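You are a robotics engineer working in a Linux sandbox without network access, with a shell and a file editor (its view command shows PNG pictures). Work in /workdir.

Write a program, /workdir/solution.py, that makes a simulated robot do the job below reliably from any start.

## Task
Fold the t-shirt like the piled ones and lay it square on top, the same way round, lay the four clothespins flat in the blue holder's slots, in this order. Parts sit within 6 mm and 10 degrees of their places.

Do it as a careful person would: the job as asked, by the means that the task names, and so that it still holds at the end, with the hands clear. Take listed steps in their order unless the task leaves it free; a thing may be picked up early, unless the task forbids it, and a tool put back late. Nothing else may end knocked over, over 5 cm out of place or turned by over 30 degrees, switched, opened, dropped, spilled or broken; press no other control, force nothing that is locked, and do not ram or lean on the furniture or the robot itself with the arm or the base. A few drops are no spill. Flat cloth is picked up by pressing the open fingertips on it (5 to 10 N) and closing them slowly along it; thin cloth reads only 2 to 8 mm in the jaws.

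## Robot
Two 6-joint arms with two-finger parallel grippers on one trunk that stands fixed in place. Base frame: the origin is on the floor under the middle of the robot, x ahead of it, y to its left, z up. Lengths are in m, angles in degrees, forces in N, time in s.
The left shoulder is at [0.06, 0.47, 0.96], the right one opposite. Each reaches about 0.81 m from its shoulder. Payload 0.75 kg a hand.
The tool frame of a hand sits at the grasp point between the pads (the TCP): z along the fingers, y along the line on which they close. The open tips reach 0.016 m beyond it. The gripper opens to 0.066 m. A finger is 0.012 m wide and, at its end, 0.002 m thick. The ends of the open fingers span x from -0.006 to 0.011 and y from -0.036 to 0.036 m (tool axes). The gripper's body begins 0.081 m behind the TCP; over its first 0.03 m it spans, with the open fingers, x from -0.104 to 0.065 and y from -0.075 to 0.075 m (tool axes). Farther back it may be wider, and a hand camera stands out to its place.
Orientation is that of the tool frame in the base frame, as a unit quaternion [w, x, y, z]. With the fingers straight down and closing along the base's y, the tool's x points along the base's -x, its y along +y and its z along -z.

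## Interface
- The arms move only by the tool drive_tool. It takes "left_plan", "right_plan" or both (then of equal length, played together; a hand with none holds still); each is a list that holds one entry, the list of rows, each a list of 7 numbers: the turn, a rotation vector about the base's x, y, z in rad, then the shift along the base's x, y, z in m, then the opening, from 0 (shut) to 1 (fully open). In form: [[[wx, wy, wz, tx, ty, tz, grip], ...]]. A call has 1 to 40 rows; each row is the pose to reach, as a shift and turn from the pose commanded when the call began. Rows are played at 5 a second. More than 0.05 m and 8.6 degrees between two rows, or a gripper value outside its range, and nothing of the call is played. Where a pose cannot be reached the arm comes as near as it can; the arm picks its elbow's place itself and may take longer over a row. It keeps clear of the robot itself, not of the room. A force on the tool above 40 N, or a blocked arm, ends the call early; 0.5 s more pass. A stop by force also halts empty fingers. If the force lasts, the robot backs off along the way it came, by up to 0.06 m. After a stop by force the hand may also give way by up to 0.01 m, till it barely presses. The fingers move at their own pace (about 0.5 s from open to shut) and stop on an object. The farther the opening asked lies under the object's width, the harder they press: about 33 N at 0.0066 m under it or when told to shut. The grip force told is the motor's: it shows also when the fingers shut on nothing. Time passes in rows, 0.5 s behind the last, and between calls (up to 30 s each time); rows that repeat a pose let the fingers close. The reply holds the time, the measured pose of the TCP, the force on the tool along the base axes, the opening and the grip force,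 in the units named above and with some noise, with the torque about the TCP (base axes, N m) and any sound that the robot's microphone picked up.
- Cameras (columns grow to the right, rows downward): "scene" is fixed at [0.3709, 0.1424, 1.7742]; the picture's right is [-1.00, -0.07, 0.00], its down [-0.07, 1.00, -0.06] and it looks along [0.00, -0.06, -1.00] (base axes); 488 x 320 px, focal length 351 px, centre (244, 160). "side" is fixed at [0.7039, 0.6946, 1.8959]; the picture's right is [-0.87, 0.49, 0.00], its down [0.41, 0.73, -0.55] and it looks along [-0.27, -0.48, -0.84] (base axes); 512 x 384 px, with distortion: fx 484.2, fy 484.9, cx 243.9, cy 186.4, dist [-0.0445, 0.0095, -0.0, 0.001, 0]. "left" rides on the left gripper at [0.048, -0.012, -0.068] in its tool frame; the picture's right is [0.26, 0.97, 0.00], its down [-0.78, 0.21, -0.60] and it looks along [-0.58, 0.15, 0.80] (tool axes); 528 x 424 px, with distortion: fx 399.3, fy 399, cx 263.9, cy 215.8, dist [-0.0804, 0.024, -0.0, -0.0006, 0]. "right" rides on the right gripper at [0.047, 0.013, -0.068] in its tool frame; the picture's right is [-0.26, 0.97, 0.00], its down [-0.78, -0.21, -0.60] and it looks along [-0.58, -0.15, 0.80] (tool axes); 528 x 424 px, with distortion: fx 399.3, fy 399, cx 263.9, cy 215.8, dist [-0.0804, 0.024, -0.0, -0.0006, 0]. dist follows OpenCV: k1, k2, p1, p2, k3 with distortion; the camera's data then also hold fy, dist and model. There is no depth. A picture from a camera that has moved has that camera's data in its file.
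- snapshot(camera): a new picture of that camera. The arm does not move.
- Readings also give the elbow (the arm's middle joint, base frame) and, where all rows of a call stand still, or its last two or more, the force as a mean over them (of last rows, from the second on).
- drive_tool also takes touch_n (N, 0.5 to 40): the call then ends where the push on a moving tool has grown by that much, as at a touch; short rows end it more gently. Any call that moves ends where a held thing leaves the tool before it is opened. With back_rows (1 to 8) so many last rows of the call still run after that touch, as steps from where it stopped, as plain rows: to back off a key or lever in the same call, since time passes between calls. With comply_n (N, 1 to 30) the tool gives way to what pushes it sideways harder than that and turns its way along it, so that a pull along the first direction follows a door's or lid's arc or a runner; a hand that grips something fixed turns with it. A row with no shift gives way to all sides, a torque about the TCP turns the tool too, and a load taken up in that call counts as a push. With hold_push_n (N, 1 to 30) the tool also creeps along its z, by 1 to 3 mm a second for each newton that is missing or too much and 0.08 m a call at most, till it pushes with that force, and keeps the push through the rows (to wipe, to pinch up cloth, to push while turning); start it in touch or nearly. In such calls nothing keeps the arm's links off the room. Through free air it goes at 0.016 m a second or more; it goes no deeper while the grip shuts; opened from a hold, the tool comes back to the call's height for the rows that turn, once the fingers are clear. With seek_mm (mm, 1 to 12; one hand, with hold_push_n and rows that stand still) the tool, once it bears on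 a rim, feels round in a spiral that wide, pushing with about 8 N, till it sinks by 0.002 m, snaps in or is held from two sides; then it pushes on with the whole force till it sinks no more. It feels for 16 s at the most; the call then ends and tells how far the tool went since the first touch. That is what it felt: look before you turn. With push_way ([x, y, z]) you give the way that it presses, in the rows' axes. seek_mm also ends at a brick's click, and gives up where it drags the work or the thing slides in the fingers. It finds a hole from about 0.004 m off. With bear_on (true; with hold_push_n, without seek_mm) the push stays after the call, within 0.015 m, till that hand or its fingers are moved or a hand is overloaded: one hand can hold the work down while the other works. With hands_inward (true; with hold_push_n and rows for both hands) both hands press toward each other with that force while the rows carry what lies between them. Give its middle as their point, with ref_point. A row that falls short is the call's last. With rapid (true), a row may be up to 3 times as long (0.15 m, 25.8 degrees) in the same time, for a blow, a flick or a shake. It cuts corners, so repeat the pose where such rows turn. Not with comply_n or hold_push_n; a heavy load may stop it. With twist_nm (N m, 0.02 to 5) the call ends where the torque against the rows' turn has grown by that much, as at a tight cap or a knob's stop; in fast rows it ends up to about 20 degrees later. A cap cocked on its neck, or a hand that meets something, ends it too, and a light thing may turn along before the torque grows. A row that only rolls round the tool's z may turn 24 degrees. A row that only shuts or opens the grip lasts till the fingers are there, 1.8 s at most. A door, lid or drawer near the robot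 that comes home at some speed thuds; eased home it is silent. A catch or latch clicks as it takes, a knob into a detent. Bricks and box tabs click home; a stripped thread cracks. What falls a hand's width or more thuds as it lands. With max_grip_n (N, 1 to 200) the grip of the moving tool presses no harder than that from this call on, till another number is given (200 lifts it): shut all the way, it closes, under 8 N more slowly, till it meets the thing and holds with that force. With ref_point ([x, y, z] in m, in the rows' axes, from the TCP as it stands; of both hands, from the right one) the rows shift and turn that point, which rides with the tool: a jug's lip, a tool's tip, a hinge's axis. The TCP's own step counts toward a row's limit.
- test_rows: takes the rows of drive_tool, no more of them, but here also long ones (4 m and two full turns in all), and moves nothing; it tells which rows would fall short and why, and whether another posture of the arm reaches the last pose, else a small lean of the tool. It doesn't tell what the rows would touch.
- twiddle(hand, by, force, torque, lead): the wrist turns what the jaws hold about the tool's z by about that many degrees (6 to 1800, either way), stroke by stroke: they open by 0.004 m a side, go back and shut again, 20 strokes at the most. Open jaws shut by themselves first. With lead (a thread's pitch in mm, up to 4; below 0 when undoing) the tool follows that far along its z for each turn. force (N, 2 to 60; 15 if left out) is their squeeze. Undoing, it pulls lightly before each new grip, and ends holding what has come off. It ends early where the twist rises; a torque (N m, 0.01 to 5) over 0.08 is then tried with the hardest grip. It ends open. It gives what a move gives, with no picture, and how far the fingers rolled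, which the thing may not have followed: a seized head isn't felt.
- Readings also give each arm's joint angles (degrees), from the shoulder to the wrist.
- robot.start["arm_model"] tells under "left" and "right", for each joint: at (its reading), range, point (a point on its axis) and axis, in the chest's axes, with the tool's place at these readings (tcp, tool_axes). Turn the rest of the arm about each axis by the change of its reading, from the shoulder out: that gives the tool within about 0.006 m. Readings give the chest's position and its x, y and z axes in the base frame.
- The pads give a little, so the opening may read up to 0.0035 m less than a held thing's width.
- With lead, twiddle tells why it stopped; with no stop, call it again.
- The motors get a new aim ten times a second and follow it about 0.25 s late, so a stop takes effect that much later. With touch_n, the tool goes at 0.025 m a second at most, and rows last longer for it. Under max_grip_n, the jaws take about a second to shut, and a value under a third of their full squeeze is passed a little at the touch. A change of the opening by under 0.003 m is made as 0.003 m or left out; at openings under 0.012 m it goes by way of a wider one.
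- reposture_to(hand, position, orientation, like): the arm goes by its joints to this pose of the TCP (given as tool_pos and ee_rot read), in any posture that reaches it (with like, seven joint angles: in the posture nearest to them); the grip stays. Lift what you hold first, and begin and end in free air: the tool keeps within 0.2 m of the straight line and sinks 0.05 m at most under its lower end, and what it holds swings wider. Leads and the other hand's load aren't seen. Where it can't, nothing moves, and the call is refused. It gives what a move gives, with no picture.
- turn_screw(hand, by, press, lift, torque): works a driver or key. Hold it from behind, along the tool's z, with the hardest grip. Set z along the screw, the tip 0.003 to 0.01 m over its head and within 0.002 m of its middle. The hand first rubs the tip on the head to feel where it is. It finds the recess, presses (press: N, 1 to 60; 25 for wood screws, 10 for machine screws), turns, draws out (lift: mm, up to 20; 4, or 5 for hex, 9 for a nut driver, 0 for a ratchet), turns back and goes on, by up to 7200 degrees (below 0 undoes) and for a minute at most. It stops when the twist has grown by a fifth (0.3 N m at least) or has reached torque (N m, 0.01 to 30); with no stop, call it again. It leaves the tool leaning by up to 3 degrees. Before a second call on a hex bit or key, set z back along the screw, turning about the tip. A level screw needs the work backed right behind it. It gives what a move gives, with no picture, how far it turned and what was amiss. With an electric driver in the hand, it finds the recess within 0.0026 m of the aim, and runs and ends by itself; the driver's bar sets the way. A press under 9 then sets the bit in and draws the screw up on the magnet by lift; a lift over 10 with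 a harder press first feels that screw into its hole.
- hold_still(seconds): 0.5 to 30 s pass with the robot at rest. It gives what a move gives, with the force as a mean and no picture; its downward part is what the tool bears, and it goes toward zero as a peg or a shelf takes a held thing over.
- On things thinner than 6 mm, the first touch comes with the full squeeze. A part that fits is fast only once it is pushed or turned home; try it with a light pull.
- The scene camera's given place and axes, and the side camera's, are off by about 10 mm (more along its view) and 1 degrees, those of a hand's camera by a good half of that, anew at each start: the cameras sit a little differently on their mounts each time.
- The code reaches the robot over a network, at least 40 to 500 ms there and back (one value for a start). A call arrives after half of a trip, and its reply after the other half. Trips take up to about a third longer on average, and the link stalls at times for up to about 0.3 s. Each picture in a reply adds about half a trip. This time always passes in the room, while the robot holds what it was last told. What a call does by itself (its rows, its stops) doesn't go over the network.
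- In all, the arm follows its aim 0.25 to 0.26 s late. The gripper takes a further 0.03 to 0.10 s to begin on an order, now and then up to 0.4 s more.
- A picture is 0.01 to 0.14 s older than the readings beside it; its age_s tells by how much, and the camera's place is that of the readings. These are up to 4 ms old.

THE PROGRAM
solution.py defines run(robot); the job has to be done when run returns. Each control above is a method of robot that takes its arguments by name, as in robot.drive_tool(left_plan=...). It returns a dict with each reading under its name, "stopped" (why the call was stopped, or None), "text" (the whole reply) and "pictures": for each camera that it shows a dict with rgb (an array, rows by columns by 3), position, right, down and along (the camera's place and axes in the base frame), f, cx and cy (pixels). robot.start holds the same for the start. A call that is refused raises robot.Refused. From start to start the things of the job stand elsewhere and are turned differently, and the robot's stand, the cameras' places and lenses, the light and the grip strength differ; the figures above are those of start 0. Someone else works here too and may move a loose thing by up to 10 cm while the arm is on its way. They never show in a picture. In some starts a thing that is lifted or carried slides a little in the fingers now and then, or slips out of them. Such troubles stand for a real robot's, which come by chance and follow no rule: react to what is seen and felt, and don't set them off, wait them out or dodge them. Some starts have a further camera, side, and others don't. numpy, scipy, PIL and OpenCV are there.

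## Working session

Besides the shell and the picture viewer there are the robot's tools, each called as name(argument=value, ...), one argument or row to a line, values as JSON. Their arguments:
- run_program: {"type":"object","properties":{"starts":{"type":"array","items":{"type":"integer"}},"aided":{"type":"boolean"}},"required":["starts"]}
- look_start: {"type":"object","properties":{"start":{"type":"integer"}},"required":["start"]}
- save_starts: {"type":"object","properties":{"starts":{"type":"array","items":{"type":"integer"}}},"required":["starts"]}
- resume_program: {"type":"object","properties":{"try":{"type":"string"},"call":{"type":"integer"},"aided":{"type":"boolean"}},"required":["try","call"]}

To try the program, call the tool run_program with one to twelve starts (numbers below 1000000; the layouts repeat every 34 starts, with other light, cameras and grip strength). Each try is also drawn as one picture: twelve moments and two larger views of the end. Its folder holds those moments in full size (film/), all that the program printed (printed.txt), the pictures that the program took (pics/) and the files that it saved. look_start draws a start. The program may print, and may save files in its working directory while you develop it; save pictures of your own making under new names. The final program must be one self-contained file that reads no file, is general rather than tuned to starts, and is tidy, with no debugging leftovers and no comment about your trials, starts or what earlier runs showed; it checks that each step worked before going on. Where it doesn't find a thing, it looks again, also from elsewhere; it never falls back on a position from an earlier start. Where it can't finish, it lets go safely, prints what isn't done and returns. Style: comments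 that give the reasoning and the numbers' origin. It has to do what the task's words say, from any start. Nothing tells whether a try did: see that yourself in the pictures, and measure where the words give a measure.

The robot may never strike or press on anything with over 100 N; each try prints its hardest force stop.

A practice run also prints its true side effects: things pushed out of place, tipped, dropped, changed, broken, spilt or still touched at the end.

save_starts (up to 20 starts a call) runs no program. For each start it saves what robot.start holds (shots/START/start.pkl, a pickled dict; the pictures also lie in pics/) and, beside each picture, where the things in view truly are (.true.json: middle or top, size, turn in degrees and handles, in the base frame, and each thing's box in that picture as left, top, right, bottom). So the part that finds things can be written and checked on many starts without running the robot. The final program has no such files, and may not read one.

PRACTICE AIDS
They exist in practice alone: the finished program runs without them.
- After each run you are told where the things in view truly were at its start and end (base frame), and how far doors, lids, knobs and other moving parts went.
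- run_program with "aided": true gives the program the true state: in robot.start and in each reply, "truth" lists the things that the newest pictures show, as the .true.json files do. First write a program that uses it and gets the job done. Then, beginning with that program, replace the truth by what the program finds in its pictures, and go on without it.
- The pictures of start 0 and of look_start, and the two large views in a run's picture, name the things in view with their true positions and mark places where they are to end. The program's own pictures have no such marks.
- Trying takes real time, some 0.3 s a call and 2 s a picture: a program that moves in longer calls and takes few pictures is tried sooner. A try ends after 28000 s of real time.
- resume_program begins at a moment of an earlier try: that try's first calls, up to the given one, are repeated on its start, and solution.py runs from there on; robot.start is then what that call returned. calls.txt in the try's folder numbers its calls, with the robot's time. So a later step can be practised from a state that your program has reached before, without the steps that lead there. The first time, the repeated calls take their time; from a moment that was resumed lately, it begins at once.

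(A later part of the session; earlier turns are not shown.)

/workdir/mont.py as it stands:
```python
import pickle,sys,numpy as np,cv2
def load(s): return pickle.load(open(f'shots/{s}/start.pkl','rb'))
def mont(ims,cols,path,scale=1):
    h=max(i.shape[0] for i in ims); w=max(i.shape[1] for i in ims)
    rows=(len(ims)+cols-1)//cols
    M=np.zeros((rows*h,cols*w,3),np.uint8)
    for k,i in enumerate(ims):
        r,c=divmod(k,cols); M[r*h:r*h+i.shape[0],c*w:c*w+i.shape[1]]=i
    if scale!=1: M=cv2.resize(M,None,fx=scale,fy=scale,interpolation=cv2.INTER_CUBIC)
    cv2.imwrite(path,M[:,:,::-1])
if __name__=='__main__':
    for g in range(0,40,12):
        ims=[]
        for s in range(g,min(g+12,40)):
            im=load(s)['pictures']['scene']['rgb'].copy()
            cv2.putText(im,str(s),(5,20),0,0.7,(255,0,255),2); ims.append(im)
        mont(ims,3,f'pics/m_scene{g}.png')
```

run_program(
  starts=[2000,2001,2002,2003,2004,2005,2006,2007,2008,2009,2010,2011],
)

```text
start 2000: the program ran to its end; ended at 660 s after 407 calls; force stops 0; side effects: none; picture: runs/044_start2000/film.png
truly, at the start (base frame, m): orange t-shirt middle [0.557, 0.284, 0.742], its own corners (two of the hem, then the upper outer ends) [[0.327, 0.116, 0.742], [0.324, 0.448, 0.742], [0.67, 0.537, 0.743], [0.674, 0.033, 0.743]], the middle of its top edge [0.76, 0.286, 0.742], 100% lying open; blue holder middle [0.427, -0.259, 0.746], turned 85.0 degrees; clothespin middle [0.349, -0.019, 0.748], turned 92.0 degrees; clothespin middle [0.403, -0.082, 0.748], turned -88.0 degrees; clothespin middle [0.458, -0.031, 0.748], turned 89.0 degrees; clothespin middle [0.45, 0.039, 0.748], turned -176.0 degrees; folded orange t-shirt middle [0.645, -0.209, 0.771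], turned -92.0 degrees; folded orange t-shirt middle [0.655, -0.207, 0.75], turned -94.0 degrees
truly, at the end (base frame, m): orange t-shirt middle [0.621, -0.205, 0.794], its own corners (two of the hem, then the upper outer ends) [[0.732, -0.176, 0.792], [0.738, -0.231, 0.795], [0.627, -0.149, 0.795], [0.616, -0.257, 0.794]], the middle of its top edge [0.714, -0.202, 0.79], 26% lying open; blue holder middle [0.427, -0.259, 0.746], turned 85.0 degrees; clothespin middle [0.428, -0.245, 0.754], turned -5.0 degrees; clothespin middle [0.425, -0.277, 0.754], turned 174.0 degrees; clothespin middle [0.422, -0.308, 0.754], turned -4.0 degrees; clothespin middle [0.43, -0.214, 0.754], turned 176.0 degrees

start 2001: the program ran to its end; ended at 781 s after 427 calls; force stops 0; side effects: none; picture: runs/044_start2001/film.png
truly, at the start (base frame, m): orange t-shirt middle [0.574, 0.32, 0.742], its own corners (two of the hem, then the upper outer ends) [[0.344, 0.152, 0.742], [0.341, 0.484, 0.742], [0.687, 0.573, 0.743], [0.691, 0.069, 0.743]], the middle of its top edge [0.777, 0.322, 0.742], 100% lying open; blue holder middle [0.415, -0.193, 0.746], turned -22.0 degrees; clothespin middle [0.364, 0.005, 0.748], turned 97.0 degrees; clothespin middle [0.317, -0.06, 0.748], turned 80.0 degrees; clothespin middle [0.446, 0.036, 0.748], turned 101.0 degrees; clothespin middle [0.489, -0.046, 0.748], turned -86.0 degrees
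truly, at the end (base frame, m): orange t-shirt middle [0.65, -0.132, 0.795], its own corners (two of the hem, then the upper outer ends) [[0.709, -0.037, 0.793], [0.74, -0.145, 0.795], [0.642, -0.083, 0.799], [0.669, -0.173, 0.791]], the middle of its top edge [0.746, -0.092, 0.789], 25% lying open; blue holder middle [0.415, -0.193, 0.746], turned -22.0 degrees; clothespin middle [0.46, -0.212, 0.754], turned 67.0 degrees; clothespin middle [0.43, -0.199, 0.754], turned 67.0 degrees; clothespin middle [0.371, -0.176, 0.754], turned 67.0 degrees; clothespin middle [0.4, -0.187, 0.754], turned -113.0 degrees; mustard pot middle [0.397, 0.679, 0.757], turned 90.0 degrees

start 2002: the program ran to its end; ended at 586 s after 380 calls; force stops 0; side effects: none; picture: runs/044_start2002/film.png
truly, at the start (base frame, m): orange t-shirt middle [0.497, 0.295, 0.742], its own corners (two of the hem, then the upper outer ends) [[0.272, 0.121, 0.742], [0.26, 0.453, 0.742], [0.603, 0.551, 0.743], [0.621, 0.047, 0.743]], the middle of its top edge [0.7, 0.302, 0.742], 100% lying open; blue holder middle [0.283, -0.248, 0.746], turned 13.0 degrees; clothespin middle [0.373, -0.021, 0.748], turned 61.0 degrees; clothespin middle [0.281, -0.11, 0.748], turned -83.0 degrees; clothespin middle [0.265, -0.026, 0.748], turned 180.0 degrees; clothespin middle [0.376, -0.098, 0.748], turned 11.0 degrees; folded orange t-shirt middle [0.589, -0.138, 0.771], turned -105.0 degrees; folded orange t-shirt middle [0.599, -0.137, 0.75], turned -108.0 degrees
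truly, at the end (base frame, m): orange t-shirt middle [0.568, -0.124, 0.794], its own corners (two of the hem, then the upper outer ends) [[0.672, -0.111, 0.79], [0.664, -0.173, 0.796], [0.588, -0.068, 0.802], [0.569, -0.183, 0.791]], the middle of its top edge [0.662, -0.141, 0.79], 26% lying open; blue holder middle [0.29, -0.245, 0.746], turned 13.0 degrees; clothespin middle [0.307, -0.242, 0.754], turned 103.0 degrees; clothespin middle [0.274, -0.25, 0.754], turned -78.0 degrees; clothespin middle [0.336, -0.235, 0.754], turned -78.0 degrees; clothespin middle [0.241, -0.258, 0.754], turned 105.0 degrees; mustard pot middle [0.297, 0.629, 0.757], turned 90.0 degrees; salt pot middle [0.332, 0.684, 0.768], turned 90.0 degrees; pepper pot middle [0.257, 0.684, 0.768], turned 90.0 degrees; egg spoon middle [0.295, 0.735, 0.748], turned -88.0 degrees; egg spoon middle [0.295, 0.784, 0.748], turned -92.0 degrees

start 2003: the program ran to its end; ended at 683 s after 445 calls; force stops 0; side effects: none; picture: runs/044_start2003/film.png
truly, at the start (base frame, m): orange t-shirt middle [0.56, 0.321, 0.742], its own corners (two of the hem, then the upper outer ends) [[0.325, 0.16, 0.742], [0.332, 0.493, 0.742], [0.681, 0.571, 0.743], [0.668, 0.067, 0.742]], the middle of its top edge [0.763, 0.316, 0.742], 100% lying open; blue holder middle [0.41, -0.192, 0.746], turned 145.0 degrees; clothespin middle [0.383, 0.062, 0.748], turned 75.0 degrees; clothespin middle [0.444, 0.014, 0.748], turned -80.0 degrees; clothespin middle [0.575, 0.03, 0.748], turned 146.0 degrees; clothespin middle [0.504, -0.035, 0.748], turned -100.0 degrees; folded orange t-shirt middle [0.69, -0.151, 0.771], turned -89.0 degrees; folded orange t-shirt middle [0.7,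 -0.147, 0.75], turned -91.0 degrees
truly, at the end (base frame, m): orange t-shirt middle [0.673, -0.151, 0.796], its own corners (two of the hem, then the upper outer ends) [[0.774, -0.126, 0.791], [0.771, -0.19, 0.791], [0.673, -0.094, 0.796], [0.68, -0.206, 0.791]], the middle of its top edge [0.772, -0.142, 0.791], 24% lying open; blue holder middle [0.407, -0.189, 0.746], turned 145.0 degrees; clothespin middle [0.422, -0.197, 0.754], turned 55.0 degrees; clothespin middle [0.393, -0.179, 0.754], turned -123.0 degrees; clothespin middle [0.446, -0.217, 0.754], turned -124.0 degrees; clothespin middle [0.368, -0.162, 0.754], turned -124.0 degrees

start 2004: the program ran to its end; ended at 766 s after 432 calls; force stops 0; side effects: none; picture: runs/044_start2004/film.png
truly, at the start (base frame, m): orange t-shirt middle [0.577, 0.295, 0.742], its own corners (two of the hem, then the upper outer ends) [[0.356, 0.115, 0.742], [0.336, 0.447, 0.742], [0.676, 0.554, 0.743], [0.707, 0.051, 0.743]], the middle of its top edge [0.779, 0.308, 0.742], 100% lying open; blue holder middle [0.425, -0.233, 0.746], turned 179.0 degrees; clothespin middle [0.319, -0.102, 0.748], turned 111.0 degrees; clothespin middle [0.479, 0.048, 0.748], turned 144.0 degrees; clothespin middle [0.397, -0.041, 0.748], turned 114.0 degrees; clothespin middle [0.571, -0.025, 0.748], turned 105.0 degrees
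truly, at the end (base frame, m): orange t-shirt middle [0.678, -0.202, 0.796], its own corners (two of the hem, then the upper outer ends) [[0.784, -0.181, 0.793], [0.759, -0.262, 0.797], [0.691, -0.152, 0.804], [0.63, -0.229, 0.787]], the middle of its top edge [0.778, -0.217, 0.788], 26% lying open; blue holder middle [0.423, -0.233, 0.746], turned 179.0 degrees; clothespin middle [0.375, -0.234, 0.754], turned 89.0 degrees; clothespin middle [0.471, -0.234, 0.754], turned -91.0 degrees; clothespin middle [0.439, -0.233, 0.754], turned 89.0 degrees; clothespin middle [0.407, -0.232, 0.754], turned 89.0 degrees; mustard pot middle [0.397, 0.629, 0.757], turned 90.0 degrees; pepper pot middle [0.357, 0.684, 0.768], turned 90.0 degrees; salt pot middle [0.432, 0.684, 0.768], turned 90.0 degrees; egg spoon middle [0.395, 0.735, 0.748], turned -88.0 degrees; egg spoon middle [0.395, 0.784, 0.748], turned -92.0 degrees

start 2005: the program ran to its end; ended at 616 s after 361 calls; force stops 0; side effects: none; picture: runs/044_start2005/film.png
truly, at the start (base frame, m): orange t-shirt middle [0.438, 0.225, 0.742], its own corners (two of the hem, then the upper outer ends) [[0.209, 0.056, 0.742], [0.204, 0.389, 0.742], [0.55, 0.479, 0.743], [0.556, -0.023, 0.743]], the middle of its top edge [0.641, 0.228, 0.742], 100% lying open; blue holder middle [0.286, -0.255, 0.746], turned -79.0 degrees; clothespin middle [0.251, -0.063, 0.748], turned 94.0 degrees; clothespin middle [0.302, -0.114, 0.748], turned -94.0 degrees; clothespin middle [0.354, -0.117, 0.748], turned 87.0 degrees; clothespin middle [0.411, -0.098, 0.748], turned -64.0 degrees; folded orange t-shirt middle [0.604, -0.144, 0.771], turned -105.0 degrees; folded orange t-shirt middle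 [0.614, -0.143, 0.75], turned -107.0 degrees
truly, at the end (base frame, m): orange t-shirt middle [0.586, -0.135, 0.793], its own corners (two of the hem, then the upper outer ends) [[0.696, -0.115, 0.791], [0.679, -0.192, 0.797], [0.605, -0.077, 0.798], [0.577, -0.186, 0.792]], the middle of its top edge [0.679, -0.156, 0.788], 28% lying open; blue holder middle [0.286, -0.255, 0.746], turned -79.0 degrees; clothespin middle [0.296, -0.302, 0.754], turned 13.0 degrees; clothespin middle [0.276, -0.208, 0.754], turned -167.0 degrees; clothespin middle [0.285, -0.24, 0.754], turned 12.0 degrees; clothespin middle [0.29, -0.272, 0.754], turned -169.0 degrees; mustard pot middle [0.297, 0.629, 0.757], turned 90.0 degrees; salt pot middle [0.332, 0.684, 0.768], turned 90.0 degrees; pepper pot middle [0.257, 0.684, 0.768], turned 90.0 degrees; egg spoon middle [0.294, 0.736, 0.748], turned -88.0 degrees; egg spoon middle [0.294, 0.784, 0.748], turned -92.0 degrees

start 2006: the program ran to its end; ended at 698 s after 417 calls; force stops 0; side effects: none; picture: runs/044_start2006/film.png
truly, at the start (base frame, m): orange t-shirt middle [0.581, 0.391, 0.742], its own corners (two of the hem, then the upper outer ends) [[0.353, 0.22, 0.742], [0.346, 0.553, 0.742], [0.691, 0.646, 0.743], [0.701, 0.141, 0.743]], the middle of its top edge [0.784, 0.395, 0.742], 100% lying open; blue holder middle [0.405, -0.156, 0.746], turned -85.0 degrees; clothespin middle [0.363, -0.016, 0.748], turned 87.0 degrees; clothespin middle [0.309, -0.093, 0.748], turned 89.0 degrees; clothespin middle [0.469, -0.035, 0.748], turned 138.0 degrees; clothespin middle [0.467, 0.111, 0.748], turned -178.0 degrees; folded orange t-shirt middle [0.677, -0.062, 0.771], turned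 -59.0 degrees; folded orange t-shirt middle [0.682, -0.057, 0.75], turned -61.0 degrees
truly, at the end (base frame, m): orange t-shirt middle [0.678, -0.055, 0.795], its own corners (two of the hem, then the upper outer ends) [[0.748, 0.033, 0.794], [0.778, -0.025, 0.798], [0.652, -0.001, 0.8], [0.725, -0.09, 0.803]], the middle of its top edge [0.756, -0.013, 0.794], 25% lying open; blue holder middle [0.404, -0.158, 0.746], turned -85.0 degrees; clothespin middle [0.406, -0.176, 0.754], turned 5.0 degrees; clothespin middle [0.401, -0.112, 0.754], turned 4.0 degrees; clothespin middle [0.406, -0.208, 0.754], turned -175.0 degrees; clothespin middle [0.405, -0.142, 0.754], turned 5.0 degrees; mustard pot middle [0.397, 0.729, 0.757], turned 90.0 degrees; pepper pot middle [0.357, 0.784, 0.768], turned 90.0 degrees; salt pot middle [0.432, 0.784, 0.768], turned 90.0 degrees; egg spoon middle [0.395, 0.835, 0.748], turned -88.0 degrees

start 2007: the program ran to its end; ended at 852 s after 490 calls; force stops 0; side effects: none; picture: runs/044_start2007/film.png
truly, at the start (base frame, m): orange t-shirt middle [0.561, 0.237, 0.742], its own corners (two of the hem, then the upper outer ends) [[0.328, 0.073, 0.742], [0.332, 0.406, 0.742], [0.679, 0.488, 0.743], [0.673, -0.017, 0.743]], the middle of its top edge [0.764, 0.234, 0.742], 100% lying open; blue holder middle [0.383, -0.305, 0.746], turned -81.0 degrees; clothespin middle [0.339, -0.029, 0.748], turned 104.0 degrees; clothespin middle [0.297, -0.139, 0.748], turned -79.0 degrees; clothespin middle [0.369, -0.146, 0.748], turned 60.0 degrees; clothespin middle [0.422, -0.015, 0.748], turned -81.0 degrees; folded orange t-shirt middle [0.612, -0.222, 0.771], turned -100.0 degrees; folded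 orange t-shirt middle [0.622, -0.225, 0.75], turned -103.0 degrees
truly, at the end (base frame, m): orange t-shirt middle [0.592, -0.22, 0.795], its own corners (two of the hem, then the upper outer ends) [[0.695, -0.197, 0.793], [0.678, -0.268, 0.798], [0.621, -0.169, 0.804], [0.58, -0.274, 0.795]], the middle of its top edge [0.691, -0.23, 0.791], 26% lying open; blue holder middle [0.383, -0.306, 0.746], turned -81.0 degrees; clothespin middle [0.386, -0.322, 0.754], turned 10.0 degrees; clothespin middle [0.382, -0.292, 0.754], turned -170.0 degrees; clothespin middle [0.39, -0.352, 0.754], turned 9.0 degrees; clothespin middle [0.375, -0.262, 0.754], turned -170.0 degrees; mustard pot middle [0.347, 0.579, 0.757], turned 90.0 degrees; pepper pot middle [0.307, 0.634, 0.768], turned 90.0 degrees; salt pot middle [0.382, 0.634, 0.768], turned 90.0 degrees; egg spoon middle [0.345, 0.685, 0.748], turned -88.0 degrees; egg spoon middle [0.345, 0.734, 0.748], turned -92.0 degrees; egg cup middle [0.309, 0.797, 0.758], turned 90.0 degrees; egg cup middle [0.381, 0.797, 0.758], turned 90.0 degrees; breakfast tray middle [0.547, 0.783, 0.751], turned -90.0 degrees

start 2008: the program ran to its end; ended at 798 s after 428 calls; force stops 0; side effects: none; picture: runs/044_start2008/film.png
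truly, at the start (base frame, m): orange t-shirt middle [0.568, 0.251, 0.742], its own corners (two of the hem, then the upper outer ends) [[0.336, 0.084, 0.742], [0.336, 0.417, 0.742], [0.683, 0.503, 0.743], [0.683, -0.002, 0.743]], the middle of its top edge [0.771, 0.251, 0.742], 100% lying open; blue holder middle [0.438, -0.229, 0.746], turned 90.0 degrees; clothespin middle [0.355, -0.104, 0.748], turned 86.0 degrees; clothespin middle [0.433, 0.002, 0.748], turned 1.0 degrees; clothespin middle [0.422, -0.072, 0.748], turned 112.0 degrees; clothespin middle [0.49, -0.103, 0.748], turned -110.0 degrees; folded orange t-shirt middle [0.66, -0.131, 0.771], turned -93.0 degrees; folded orange t-shirt middle [0.67, -0.131, 0.75], turned -95.0 degrees
truly, at the end (base frame, m): orange t-shirt middle [0.647, -0.124, 0.794], its own corners (two of the hem, then the upper outer ends) [[0.739, -0.075, 0.799], [0.741, -0.204, 0.792], [0.648, -0.065, 0.795], [0.637, -0.164, 0.791]], the middle of its top edge [0.744, -0.125, 0.787], 27% lying open; blue holder middle [0.437, -0.23, 0.746], turned 90.0 degrees; clothespin middle [0.438, -0.279, 0.754], turned 0.0 degrees; clothespin middle [0.437, -0.249, 0.754], turned -2.0 degrees; clothespin middle [0.437, -0.184, 0.754], turned 0.0 degrees; clothespin middle [0.438, -0.216, 0.754], turned -180.0 degrees; mustard pot middle [0.397, 0.629, 0.757], turned 90.0 degrees; pepper pot middle [0.357, 0.684, 0.768], turned 90.0 degrees; salt pot middle [0.432, 0.684, 0.768], turned 90.0 degrees; egg spoon middle [0.394, 0.736, 0.748], turned -88.0 degrees; egg spoon middle [0.394, 0.784, 0.748], turned -92.0 degrees; egg cup middle [0.359, 0.847, 0.758], turned 90.0 degrees

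start 2009: the program ran to its end; ended at 615 s after 374 calls; force stops 0; side effects: none; picture: runs/044_start2009/film.png
truly, at the start (base frame, m): orange t-shirt middle [0.529, 0.22, 0.742], its own corners (two of the hem, then the upper outer ends) [[0.301, 0.049, 0.742], [0.294, 0.382, 0.742], [0.639, 0.475, 0.743], [0.649, -0.03, 0.743]], the middle of its top edge [0.732, 0.224, 0.742], 100% lying open; blue holder middle [0.383, -0.277, 0.746], turned -179.0 degrees; clothespin middle [0.299, -0.151, 0.748], turned 86.0 degrees; clothespin middle [0.26, -0.214, 0.748], turned 98.0 degrees; clothespin middle [0.332, -0.046, 0.748], turned -66.0 degrees; clothespin middle [0.418, -0.129, 0.748], turned 59.0 degrees; folded orange t-shirt middle [0.617, -0.207, 0.771], turned -73.0 degrees; folded orange t-shirt middle [0.627, -0.196, 0.75], turned -76.0 degrees
truly, at the end (base frame, m): orange t-shirt middle [0.597, -0.21, 0.795], its own corners (two of the hem, then the upper outer ends) [[0.689, -0.149, 0.804], [0.695, -0.241, 0.796], [0.589, -0.155, 0.797], [0.619, -0.258, 0.791]], the middle of its top edge [0.69, -0.184, 0.791], 26% lying open; blue holder middle [0.383, -0.277, 0.746], turned -179.0 degrees; clothespin middle [0.369, -0.277, 0.754], turned 92.0 degrees; clothespin middle [0.336, -0.278, 0.754], turned 92.0 degrees; clothespin middle [0.432, -0.275, 0.754], turned -89.0 degrees; clothespin middle [0.398, -0.278, 0.754], turned 92.0 degrees; mustard pot middle [0.347, 0.579, 0.757], turned 90.0 degrees; pepper pot middle [0.307, 0.634, 0.768], turned 90.0 degrees; salt pot middle [0.382, 0.634, 0.768], turned 90.0 degrees; egg spoon middle [0.344, 0.686, 0.748], turned -88.0 degrees; egg spoon middle [0.344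, 0.734, 0.748], turned -92.0 degrees; egg cup middle [0.381, 0.797, 0.758], turned 90.0 degrees

start 2010: the program ran to its end; ended at 733 s after 433 calls; force stops 0; side effects: none; picture: runs/044_start2010/film.png
truly, at the start (base frame, m): orange t-shirt middle [0.58, 0.223, 0.742], its own corners (two of the hem, then the upper outer ends) [[0.338, 0.072, 0.742], [0.36, 0.404, 0.742], [0.711, 0.467, 0.743], [0.678, -0.037, 0.743]], the middle of its top edge [0.782, 0.209, 0.742], 100% lying open; blue holder middle [0.375, -0.303, 0.746], turned -95.0 degrees; clothespin middle [0.343, -0.095, 0.748], turned 103.0 degrees; clothespin middle [0.403, -0.045, 0.748], turned -66.0 degrees; clothespin middle [0.42, -0.161, 0.748], turned -99.0 degrees; clothespin middle [0.466, -0.215, 0.748], turned -87.0 degrees; folded orange t-shirt middle [0.614, -0.224, 0.771], turned -90.0 degrees; folded orange t-shirt middle [0.624, -0.221, 0.75], turned -92.0 degrees
truly, at the end (base frame, m): orange t-shirt middle [0.594, -0.219, 0.795], its own corners (two of the hem, then the upper outer ends) [[0.689, -0.151, 0.8], [0.694, -0.258, 0.792], [0.601, -0.163, 0.803], [0.601, -0.274, 0.796]], the middle of its top edge [0.694, -0.215, 0.789], 25% lying open; blue holder middle [0.375, -0.302, 0.746], turned -95.0 degrees; clothespin middle [0.377, -0.284, 0.754], turned -6.0 degrees; clothespin middle [0.38, -0.251, 0.754], turned 174.0 degrees; clothespin middle [0.371, -0.347, 0.754], turned 174.0 degrees; clothespin middle [0.372, -0.317, 0.754], turned 175.0 degrees; mustard pot middle [0.397, 0.579, 0.757], turned 90.0 degrees; pepper pot middle [0.357, 0.634, 0.768], turned 90.0 degrees; salt pot middle [0.432, 0.634, 0.768], turned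 90.0 degrees; egg spoon middle [0.395, 0.685, 0.748], turned -88.0 degrees; egg spoon middle [0.395, 0.734, 0.748], turned -92.0 degrees; egg cup middle [0.359, 0.797, 0.758], turned 90.0 degrees; egg cup middle [0.431, 0.797, 0.758], turned 90.0 degrees

start 2011: the program ran to its end; ended at 822 s after 413 calls; force stops 0; side effects: none; picture: runs/044_start2011/film.png
truly, at the start (base frame, m): orange t-shirt middle [0.527, 0.249, 0.742], its own corners (two of the hem, then the upper outer ends) [[0.328, 0.045, 0.742], [0.27, 0.373, 0.742], [0.596, 0.518, 0.743], [0.684, 0.02, 0.743]], the middle of its top edge [0.727, 0.284, 0.742], 100% lying open; blue holder middle [0.29, -0.233, 0.746], turned -84.0 degrees; clothespin middle [0.252, -0.077, 0.748], turned 89.0 degrees; clothespin middle [0.294, -0.081, 0.748], turned -91.0 degrees; clothespin middle [0.455, -0.009, 0.748], turned 78.0 degrees; clothespin middle [0.369, 0.004, 0.748], turned -123.0 degrees; folded orange t-shirt middle [0.587, -0.187, 0.771], turned -95.0 degrees; folded orange t-shirt middle [0.597, -0.189, 0.75], turned -98.0 degrees
truly, at the end (base frame, m): orange t-shirt middle [0.57, -0.183, 0.793], its own corners (two of the hem, then the upper outer ends) [[0.67, -0.141, 0.792], [0.67, -0.225, 0.791], [0.575, -0.128, 0.797], [0.553, -0.215, 0.787]], the middle of its top edge [0.669, -0.175, 0.79], 28% lying open; blue holder middle [0.29, -0.234, 0.746], turned -84.0 degrees; clothespin middle [0.292, -0.253, 0.754], turned 6.0 degrees; clothespin middle [0.29, -0.219, 0.754], turned -172.0 degrees; clothespin middle [0.286, -0.186, 0.754], turned 6.0 degrees; clothespin middle [0.295, -0.283, 0.754], turned -173.0 degrees
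```

```bash
cd /workdir; for s in runs/044_*; do echo $s $(cat $s/printed.txt | head -c 300); done; ls runs/044_start2000 runs/044_start2000/film; ls runs/044_start2000/pics | tail -12; cat rect.py; cat ev.py
```

```text
runs/044_start2000
runs/044_start2001
runs/044_start2002
runs/044_start2003
runs/044_start2004
runs/044_start2005
runs/044_start2006
runs/044_start2007
runs/044_start2008
runs/044_start2009
runs/044_start2010
runs/044_start2011
runs/044_start2000:
calls.txt
film
film.png
pics
printed.txt
solution.py

runs/044_start2000/film:
00_0s.png
01_19s.png
02_60s.png
03_89s.png
04_112s.png
05_143s.png
06_215s.png
07_268s.png
08_333s.png
09_417s.png
10_574s.png
11_660s.png
420_right.json
420_right.png
442_right.json
442_right.png
444_right.json
444_right.png
446_right.json
446_right.png
448_right.json
448_right.png
450_right.json
450_right.png
"""rect.py run tag[,tag] [starts]: pictures rectified round the true shirt (or picture middle), 2 cm grid ticks; env Z, H(half), RES, C, YAW"""
exec(open('off.py').read())
run,tags=sys.argv[1],sys.argv[2].split(',')
dirs=[f'runs/{run}_start{s}' for s in sys.argv[3:]] or sorted(glob.glob(f'runs/{run}_*'))
E=lambda k,d: float(os.environ.get(k,d)); res,H,Z=E('RES',0.001),E('H',0.15),E('Z',0.015); W=E('W',H); ims=[]
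for d in dirs:
  for tag in tags:
    if not os.path.exists(f'{d}/{tag}.pkl'): ims.append(np.zeros((10,10,3),np.uint8)); continue
    D=pickle.load(open(f'{d}/{tag}.pkl','rb')); p=Picture(D['pic']); p.truth=D['truth'] or []
    sh=things(p,'orange t-shirt'); pl=things(p,'folded orange t-shirt')
    F=frame_at(sh[0]['centre'] if sh else D.get('at',[.5,0]),E('YAW',0))
    if os.environ.get('PILE') and pl: F=Frame(*pl[0]['centre'][:2],wrap(pl[0]['yaw']+90))
    u=np.arange(H,-H,-res); v=np.arange(W,-W,-res); im=p.sample(p.rgb,F(u[:,None,None],v[:,None],Z)).clip(0,255).astype(np.uint8)
    px=lambda q:(int((W-q[1])/res),int((H-q[0])/res))
    for a in np.arange(-.3,.301,.05):
      for b in np.arange(-.3,.301,.05): cv2.circle(im,px((a,b)),1,(255,255,255),-1)
    if os.environ.get('PILE'): cv2.rectangle(im,px((.1145,.0945)),px((-.1145,-.0945)),(0,255,255),1)
    if sh:
      for q,c in zip(sh[0]['own_corners'][:2]+[sh[0]['neck']],[(255,0,0),(0,0,255),(0,255,0)]): cv2.circle(im,px(F.local(np.array(q))),3,c,1)
    cv2.putText(im,d.split('start')[1]+' '+tag+(f" {round((sh[0]['top_z']-TABLE)*1000)}" if sh else ''),(3,14),0,0.5,(255,0,255),1); ims.append(im)
mont(ims,int(E('C',6)),'pics/a.png')
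"""ev.py run tag starts: true corners of the laid shirt in the true pile's frame, and the extent of the orange in the picture"""
exec(open('off.py').read())
run,tag=sys.argv[1:3]; rows=[]
for s in sys.argv[3:]:
    f=f'runs/{run}_start{s}/{tag}.pkl'
    if not os.path.exists(f): print(s,'none'); continue
    D=pickle.load(open(f,'rb')); p=Picture(D['pic']); p.truth=D['truth'] or []
    sh=things(p,'orange t-shirt')[0]; pl=sorted(things(p,'folded orange t-shirt'),key=lambda t:-t['centre'][2])
    if not pl: print(s,'no pile'); continue
    F=Frame(*pl[0]['centre'][:2],wrap(pl[0]['yaw']+90))
    c=np.array([F.local(np.array(q)) for q in sh['corners']])*1000
    near=c[np.argsort(c[:,0])[:2]]; far=c[np.argsort(c[:,0])[2:]]
    near=near[np.argsort(-near[:,1])]; far=far[np.argsort(-far[:,1])]
    rim=F.local(p.on_plane(p.rim('cloth'),TABLE+0.052))*1000; rim=rim[(abs(rim)<170).all(1)]
    neck=F.local(np.array(sh['neck']))*1000; hem=np.mean([F.local(np.array(q))[0] for q in sh['own_corners'][:2]])*1000
    row=[*near.ravel(),*far.ravel(),*neck,hem,rim[:,0].max(),rim[:,1].max(),rim[:,1].min(),(sh['top_z']-TABLE)*1000]; rows.append(row)
    fmt='near L(%4.0f %4.0f) R(%4.0f %4.0f) far L(%4.0f %4.0f) R(%4.0f %4.0f) neck(%4.0f %4.0f) hem %4.0f | seen far %4.0f left %4.0f right %4.0f | top %3.0f'
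    print('%6s'%s,fmt%tuple(row),'len %3.0f'%(rim[:,0].max()-near[:,0].mean()))
print('  mean',fmt%tuple(np.mean(rows,0))); print('    sd',fmt%tuple(np.std(rows,0)))
```

View /workdir/runs/044_start2000/film.png

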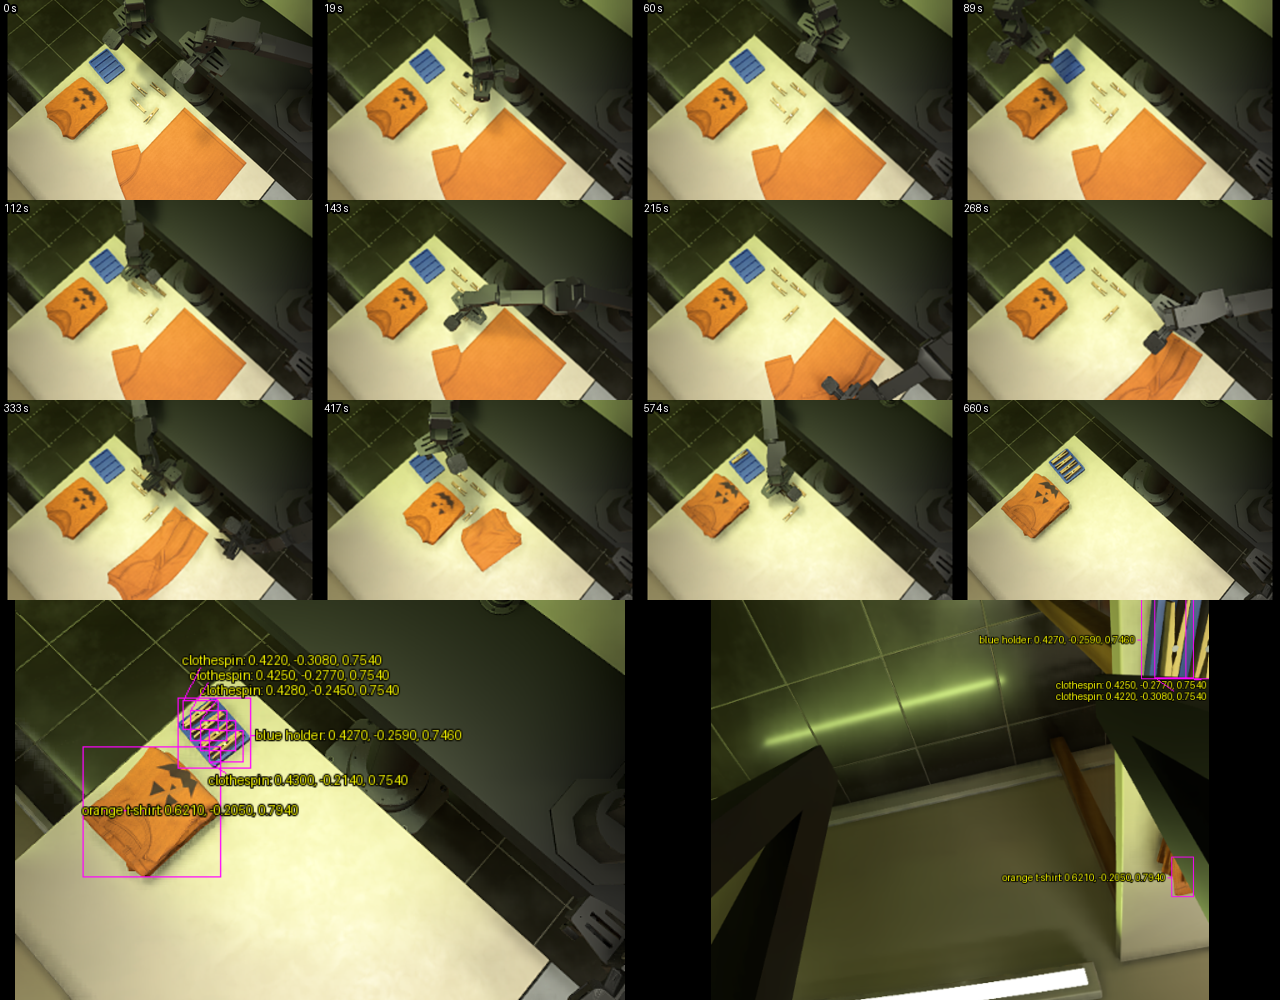

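```bash
cd /workdir; cat off.py | head -40; cat > fin.py <<'E'
"""fin.py run [starts]: the last close pile views of unaided tries. env N (how many from the end), SK (skip)"""
import sys,glob,os,json,cv2,numpy as np
from PIL import Image
run=sys.argv[1]; dirs=[f'runs/{run}_start{s}' for s in sys.argv[2:]] or sorted(glob.glob(f'runs/{run}_*')); ims=[]
N=int(os.environ.get('N',1)); SK=int(os.environ.get('SK',0))
for d in dirs:
    fs=sorted(glob.glob(d+'/pics/*_right.png'),key=lambda f:int(os.path.basename(f).split('_')[0])); got=[]
    for f in fs[::-1]:
        im=np.array(Image.open(f).convert('RGB')); r,g,b=[im[...,k].astype(float) for k in range(3)]
        m=((r-g)/(r+g+30)>.14)&(r>50)
        if m.mean()>.12 and m[120:220,200:330].mean()>.7: got.append((f,im))
        if len(got)==N+SK: break
    for f,im in got[SK:][::-1]:
        im=im[0:360,60:460].copy(); cv2.putText(im,d.split('start')[1]+' '+os.path.basename(f)[:3],(4,18),0,.6,(255,0,255),2); ims.append(im)
C=int(os.environ.get('C',4)); ims+=[np.zeros_like(ims[0])]*(-len(ims)%C)
Image.fromarray(np.vstack([np.hstack(ims[i:i+C]) for i in range(0,len(ims),C)])).save('pics/a.png')
E
SK=1 python3 fin.py 044
```

```text
"""offline helpers: load saved hand pictures, recalibrate"""
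import pickle,sys,glob,os,time
for f in sorted(glob.glob('dev/f[1-8]*.py')): exec(open(f).read())
np.set_printoptions(suppress=True,linewidth=170,precision=1,legacy='1.25')
from mont import mont
def load(run,s,pat):
    ps=[]
    for f in sorted(glob.glob(f'runs/{run}_start{s}/{pat}.pkl')):
        D=pickle.load(open(f,'rb')); p=Picture(D['pic']); vars(p).update({k:v for k,v in D['extra'].items() if k in('side','joints','gap','given_mount')}); p.tag=os.path.basename(f)[:-4]; p.truth=D['truth'] or []; ps.append(p)
    return ps
def tf(t): return Frame(*t['centre'][:2],t['yaw'])
def err(a,b,per=360): return None if a is None or b is None else (*(b.local(a.origin)*1000).round().astype(int).tolist(),round(float(wrap(a.yaw-b.yaw,per)),1))
def true_frame(truth):
    sh=[t for t in truth if t['name']=='orange t-shirt'][0]; oc=np.array(sh['own_corners']); o=(oc[0]+oc[1])/2
    return Frame(o[0],o[1],heading_of(np.array(sh['neck'])-o))
def things(p,name): return sorted([t for t in p.truth if t['name']==name],key=lambda t:-t['centre'][2])
def recal(run,s):
    ps=load(run,s,'C*'); rd={'left_finger_gap':.06,'right_finger_gap':.06}; L,R=Arm(None,'left',rd),Arm(None,'right',rd); T=true_frame(ps[0].truth)
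    S,m=calibrate([L,R],ps,T.shifted(0.02,0.05,1)); return L,R,S,T,m

def placed(arms,ps):
    for p in ps:
        a=[x for x in arms if x.side==p.side][0]; p.place,p.axes=a.camera_at(p.joints); p.hidden=finger_mask(p,a.mount,p.gap)
    return ps
def masks(p):
    k=p.kinds; m=np.stack([k['wood']*255,k['table']*120+k['cloth']*135,k['holder']*255],-1).astype(np.uint8); m[p.hidden]=p.rgb[p.hidden]//2+70; return m
```

View /workdir/pics/a.png

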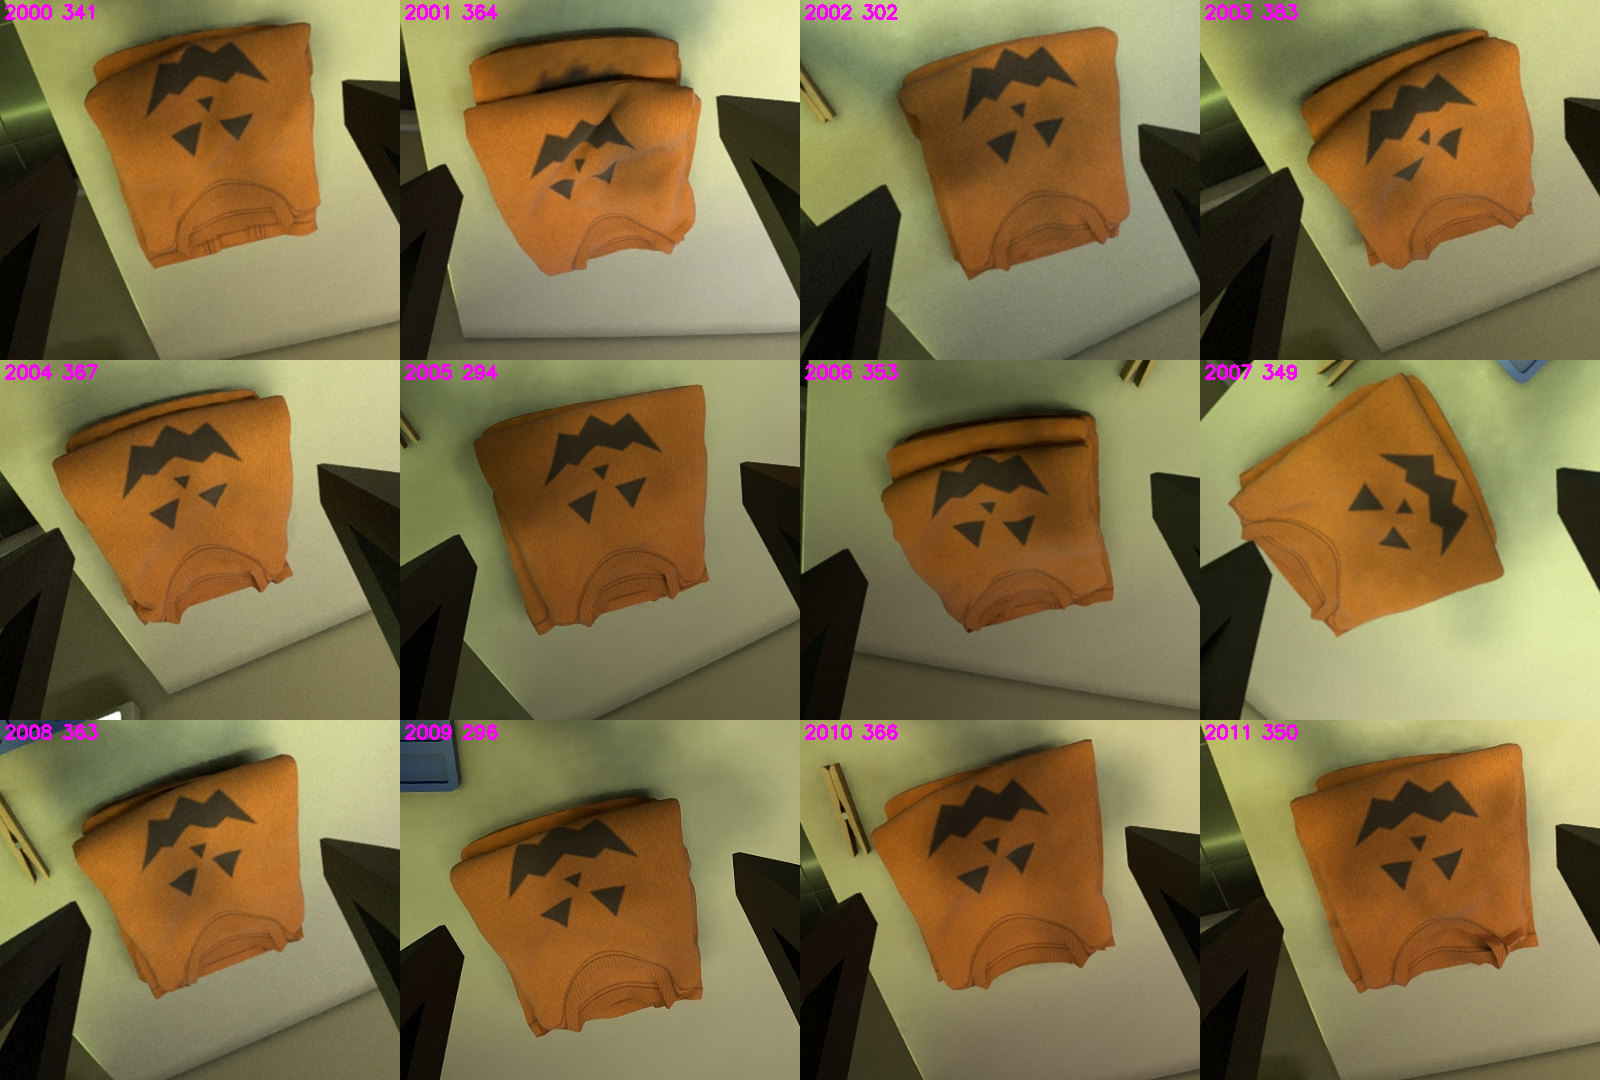

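```bash
cd /workdir; N=7 C=7 python3 fin.py 044 2001 2003 2006; python3 -c "
from PIL import Image
im=Image.open('pics/a.png'); im.resize((im.width*2//3,im.height*2//3)).save('pics/a.png')"; sed -n 335,368p runs/044_start2001/calls.txt | cut -c1-220
```

```text
335 652.4 s drive_tool
336 656.0 s drive_tool
337 657.0 s drive_tool
338 658.1 s drive_tool
339 659.1 s drive_tool
340 660.2 s drive_tool
341 661.3 s drive_tool
342 662.8 s drive_tool
343 664.7 s drive_tool
344 666.2 s drive_tool
345 667.6 s drive_tool
346 668.9 s drive_tool
347 670.6 s drive_tool
348 671.0 s snapshot
349 675.1 s drive_tool
350 675.4 s snapshot
351 677.8 s drive_tool
352 678.9 s drive_tool
353 679.9 s drive_tool
354 680.9 s drive_tool
355 681.9 s drive_tool
356 684.0 s drive_tool
357 685.3 s drive_tool
358 689.0 s drive_tool
359 690.0 s drive_tool
360 691.1 s drive_tool
361 692.1 s drive_tool
362 693.2 s drive_tool
363 694.3 s drive_tool
364 695.8 s drive_tool
365 697.0 s drive_tool
366 698.5 s drive_tool
367 700.0 s drive_tool
368 701.2 s drive_tool
```

View /workdir/pics/a.png

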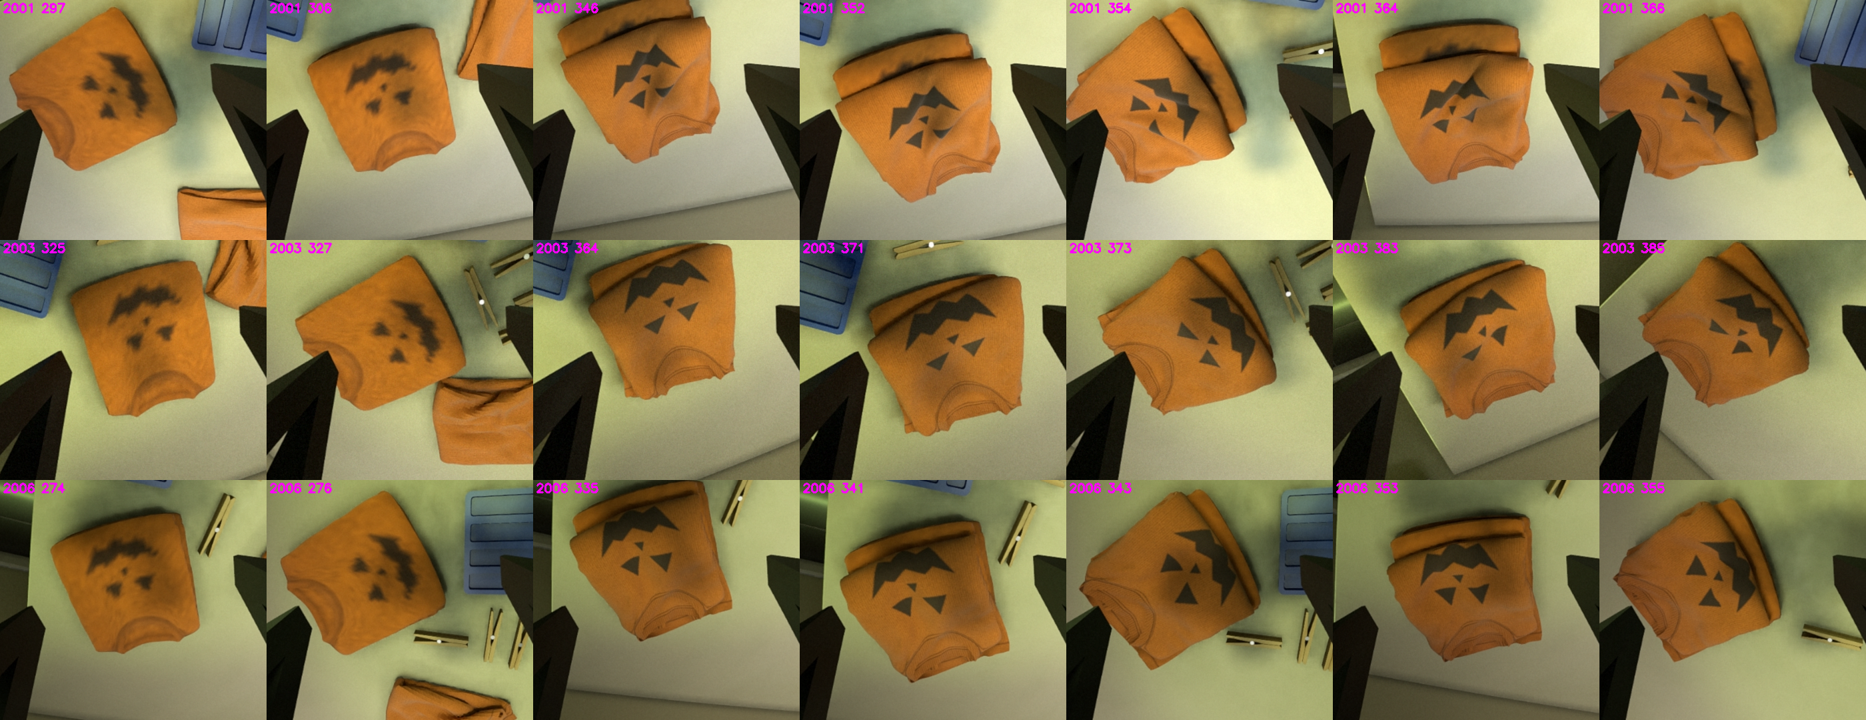

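```bash
cd /workdir; python3 - <<'E'
from PIL import Image
import numpy as np,cv2
L=[(2001,352),(2001,354),(2003,371),(2003,373),(2006,341),(2006,343)]
ims=[]
for s,n in L:
    im=np.array(Image.open(f'runs/044_start{s}/pics/{n}_right.png').convert('RGB'))[0:340,80:440]
    im=cv2.resize(im,None,fx=1.6,fy=1.6,interpolation=cv2.INTER_CUBIC); cv2.putText(im,f'{s} {n}',(4,18),0,.6,(255,0,255),2); ims.append(im)
Image.fromarray(np.vstack([np.hstack(ims[0::2]),np.hstack(ims[1::2])])).save('pics/a.png')
E
ls runs/044_start2001/pics | grep png | tr '\n' ' '; echo; ls runs/044_start2001/film
```

```text
000_left.png 000_right.png 000_scene.png 000_side.png 004_scene.png 007_right.png 009_right.png 012_right.png 014_right.png 017_right.png 022_left.png 025_left.png 027_left.png 030_left.png 032_left.png 035_left.png 041_right.png 044_right.png 046_right.png 049_right.png 051_right.png 054_right.png 057_right.png 059_right.png 062_right.png 086_right.png 088_right.png 113_right.png 116_right.png 139_right.png 145_left.png 157_left.png 160_left.png 173_left.png 175_left.png 185_left.png 187_left.png 190_left.png 202_left.png 205_left.png 216_left.png 218_left.png 236_left.png 238_left.png 255_left.png 257_left.png 263_left.png 264_right.png 272_left.png 273_right.png 281_left.png 291_left.png 294_right.png 297_right.png 306_right.png 308_right.png 312_left.png 346_right.png 352_right.png 354_right.png 364_right.png 366_right.png 372_right.png 375_right.png 395_right.png 397_right.png 418_right.png 420_right.png 441_right.png 443_right.png 465_right.png 467_right.png 469_right.png 471_right.png 473_right.png 
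00_0s.png
01_33s.png
02_61s.png
03_106s.png
04_134s.png
05_187s.png
06_232s.png
07_331s.png
08_415s.png
09_577s.png
10_678s.png
11_781s.png
```

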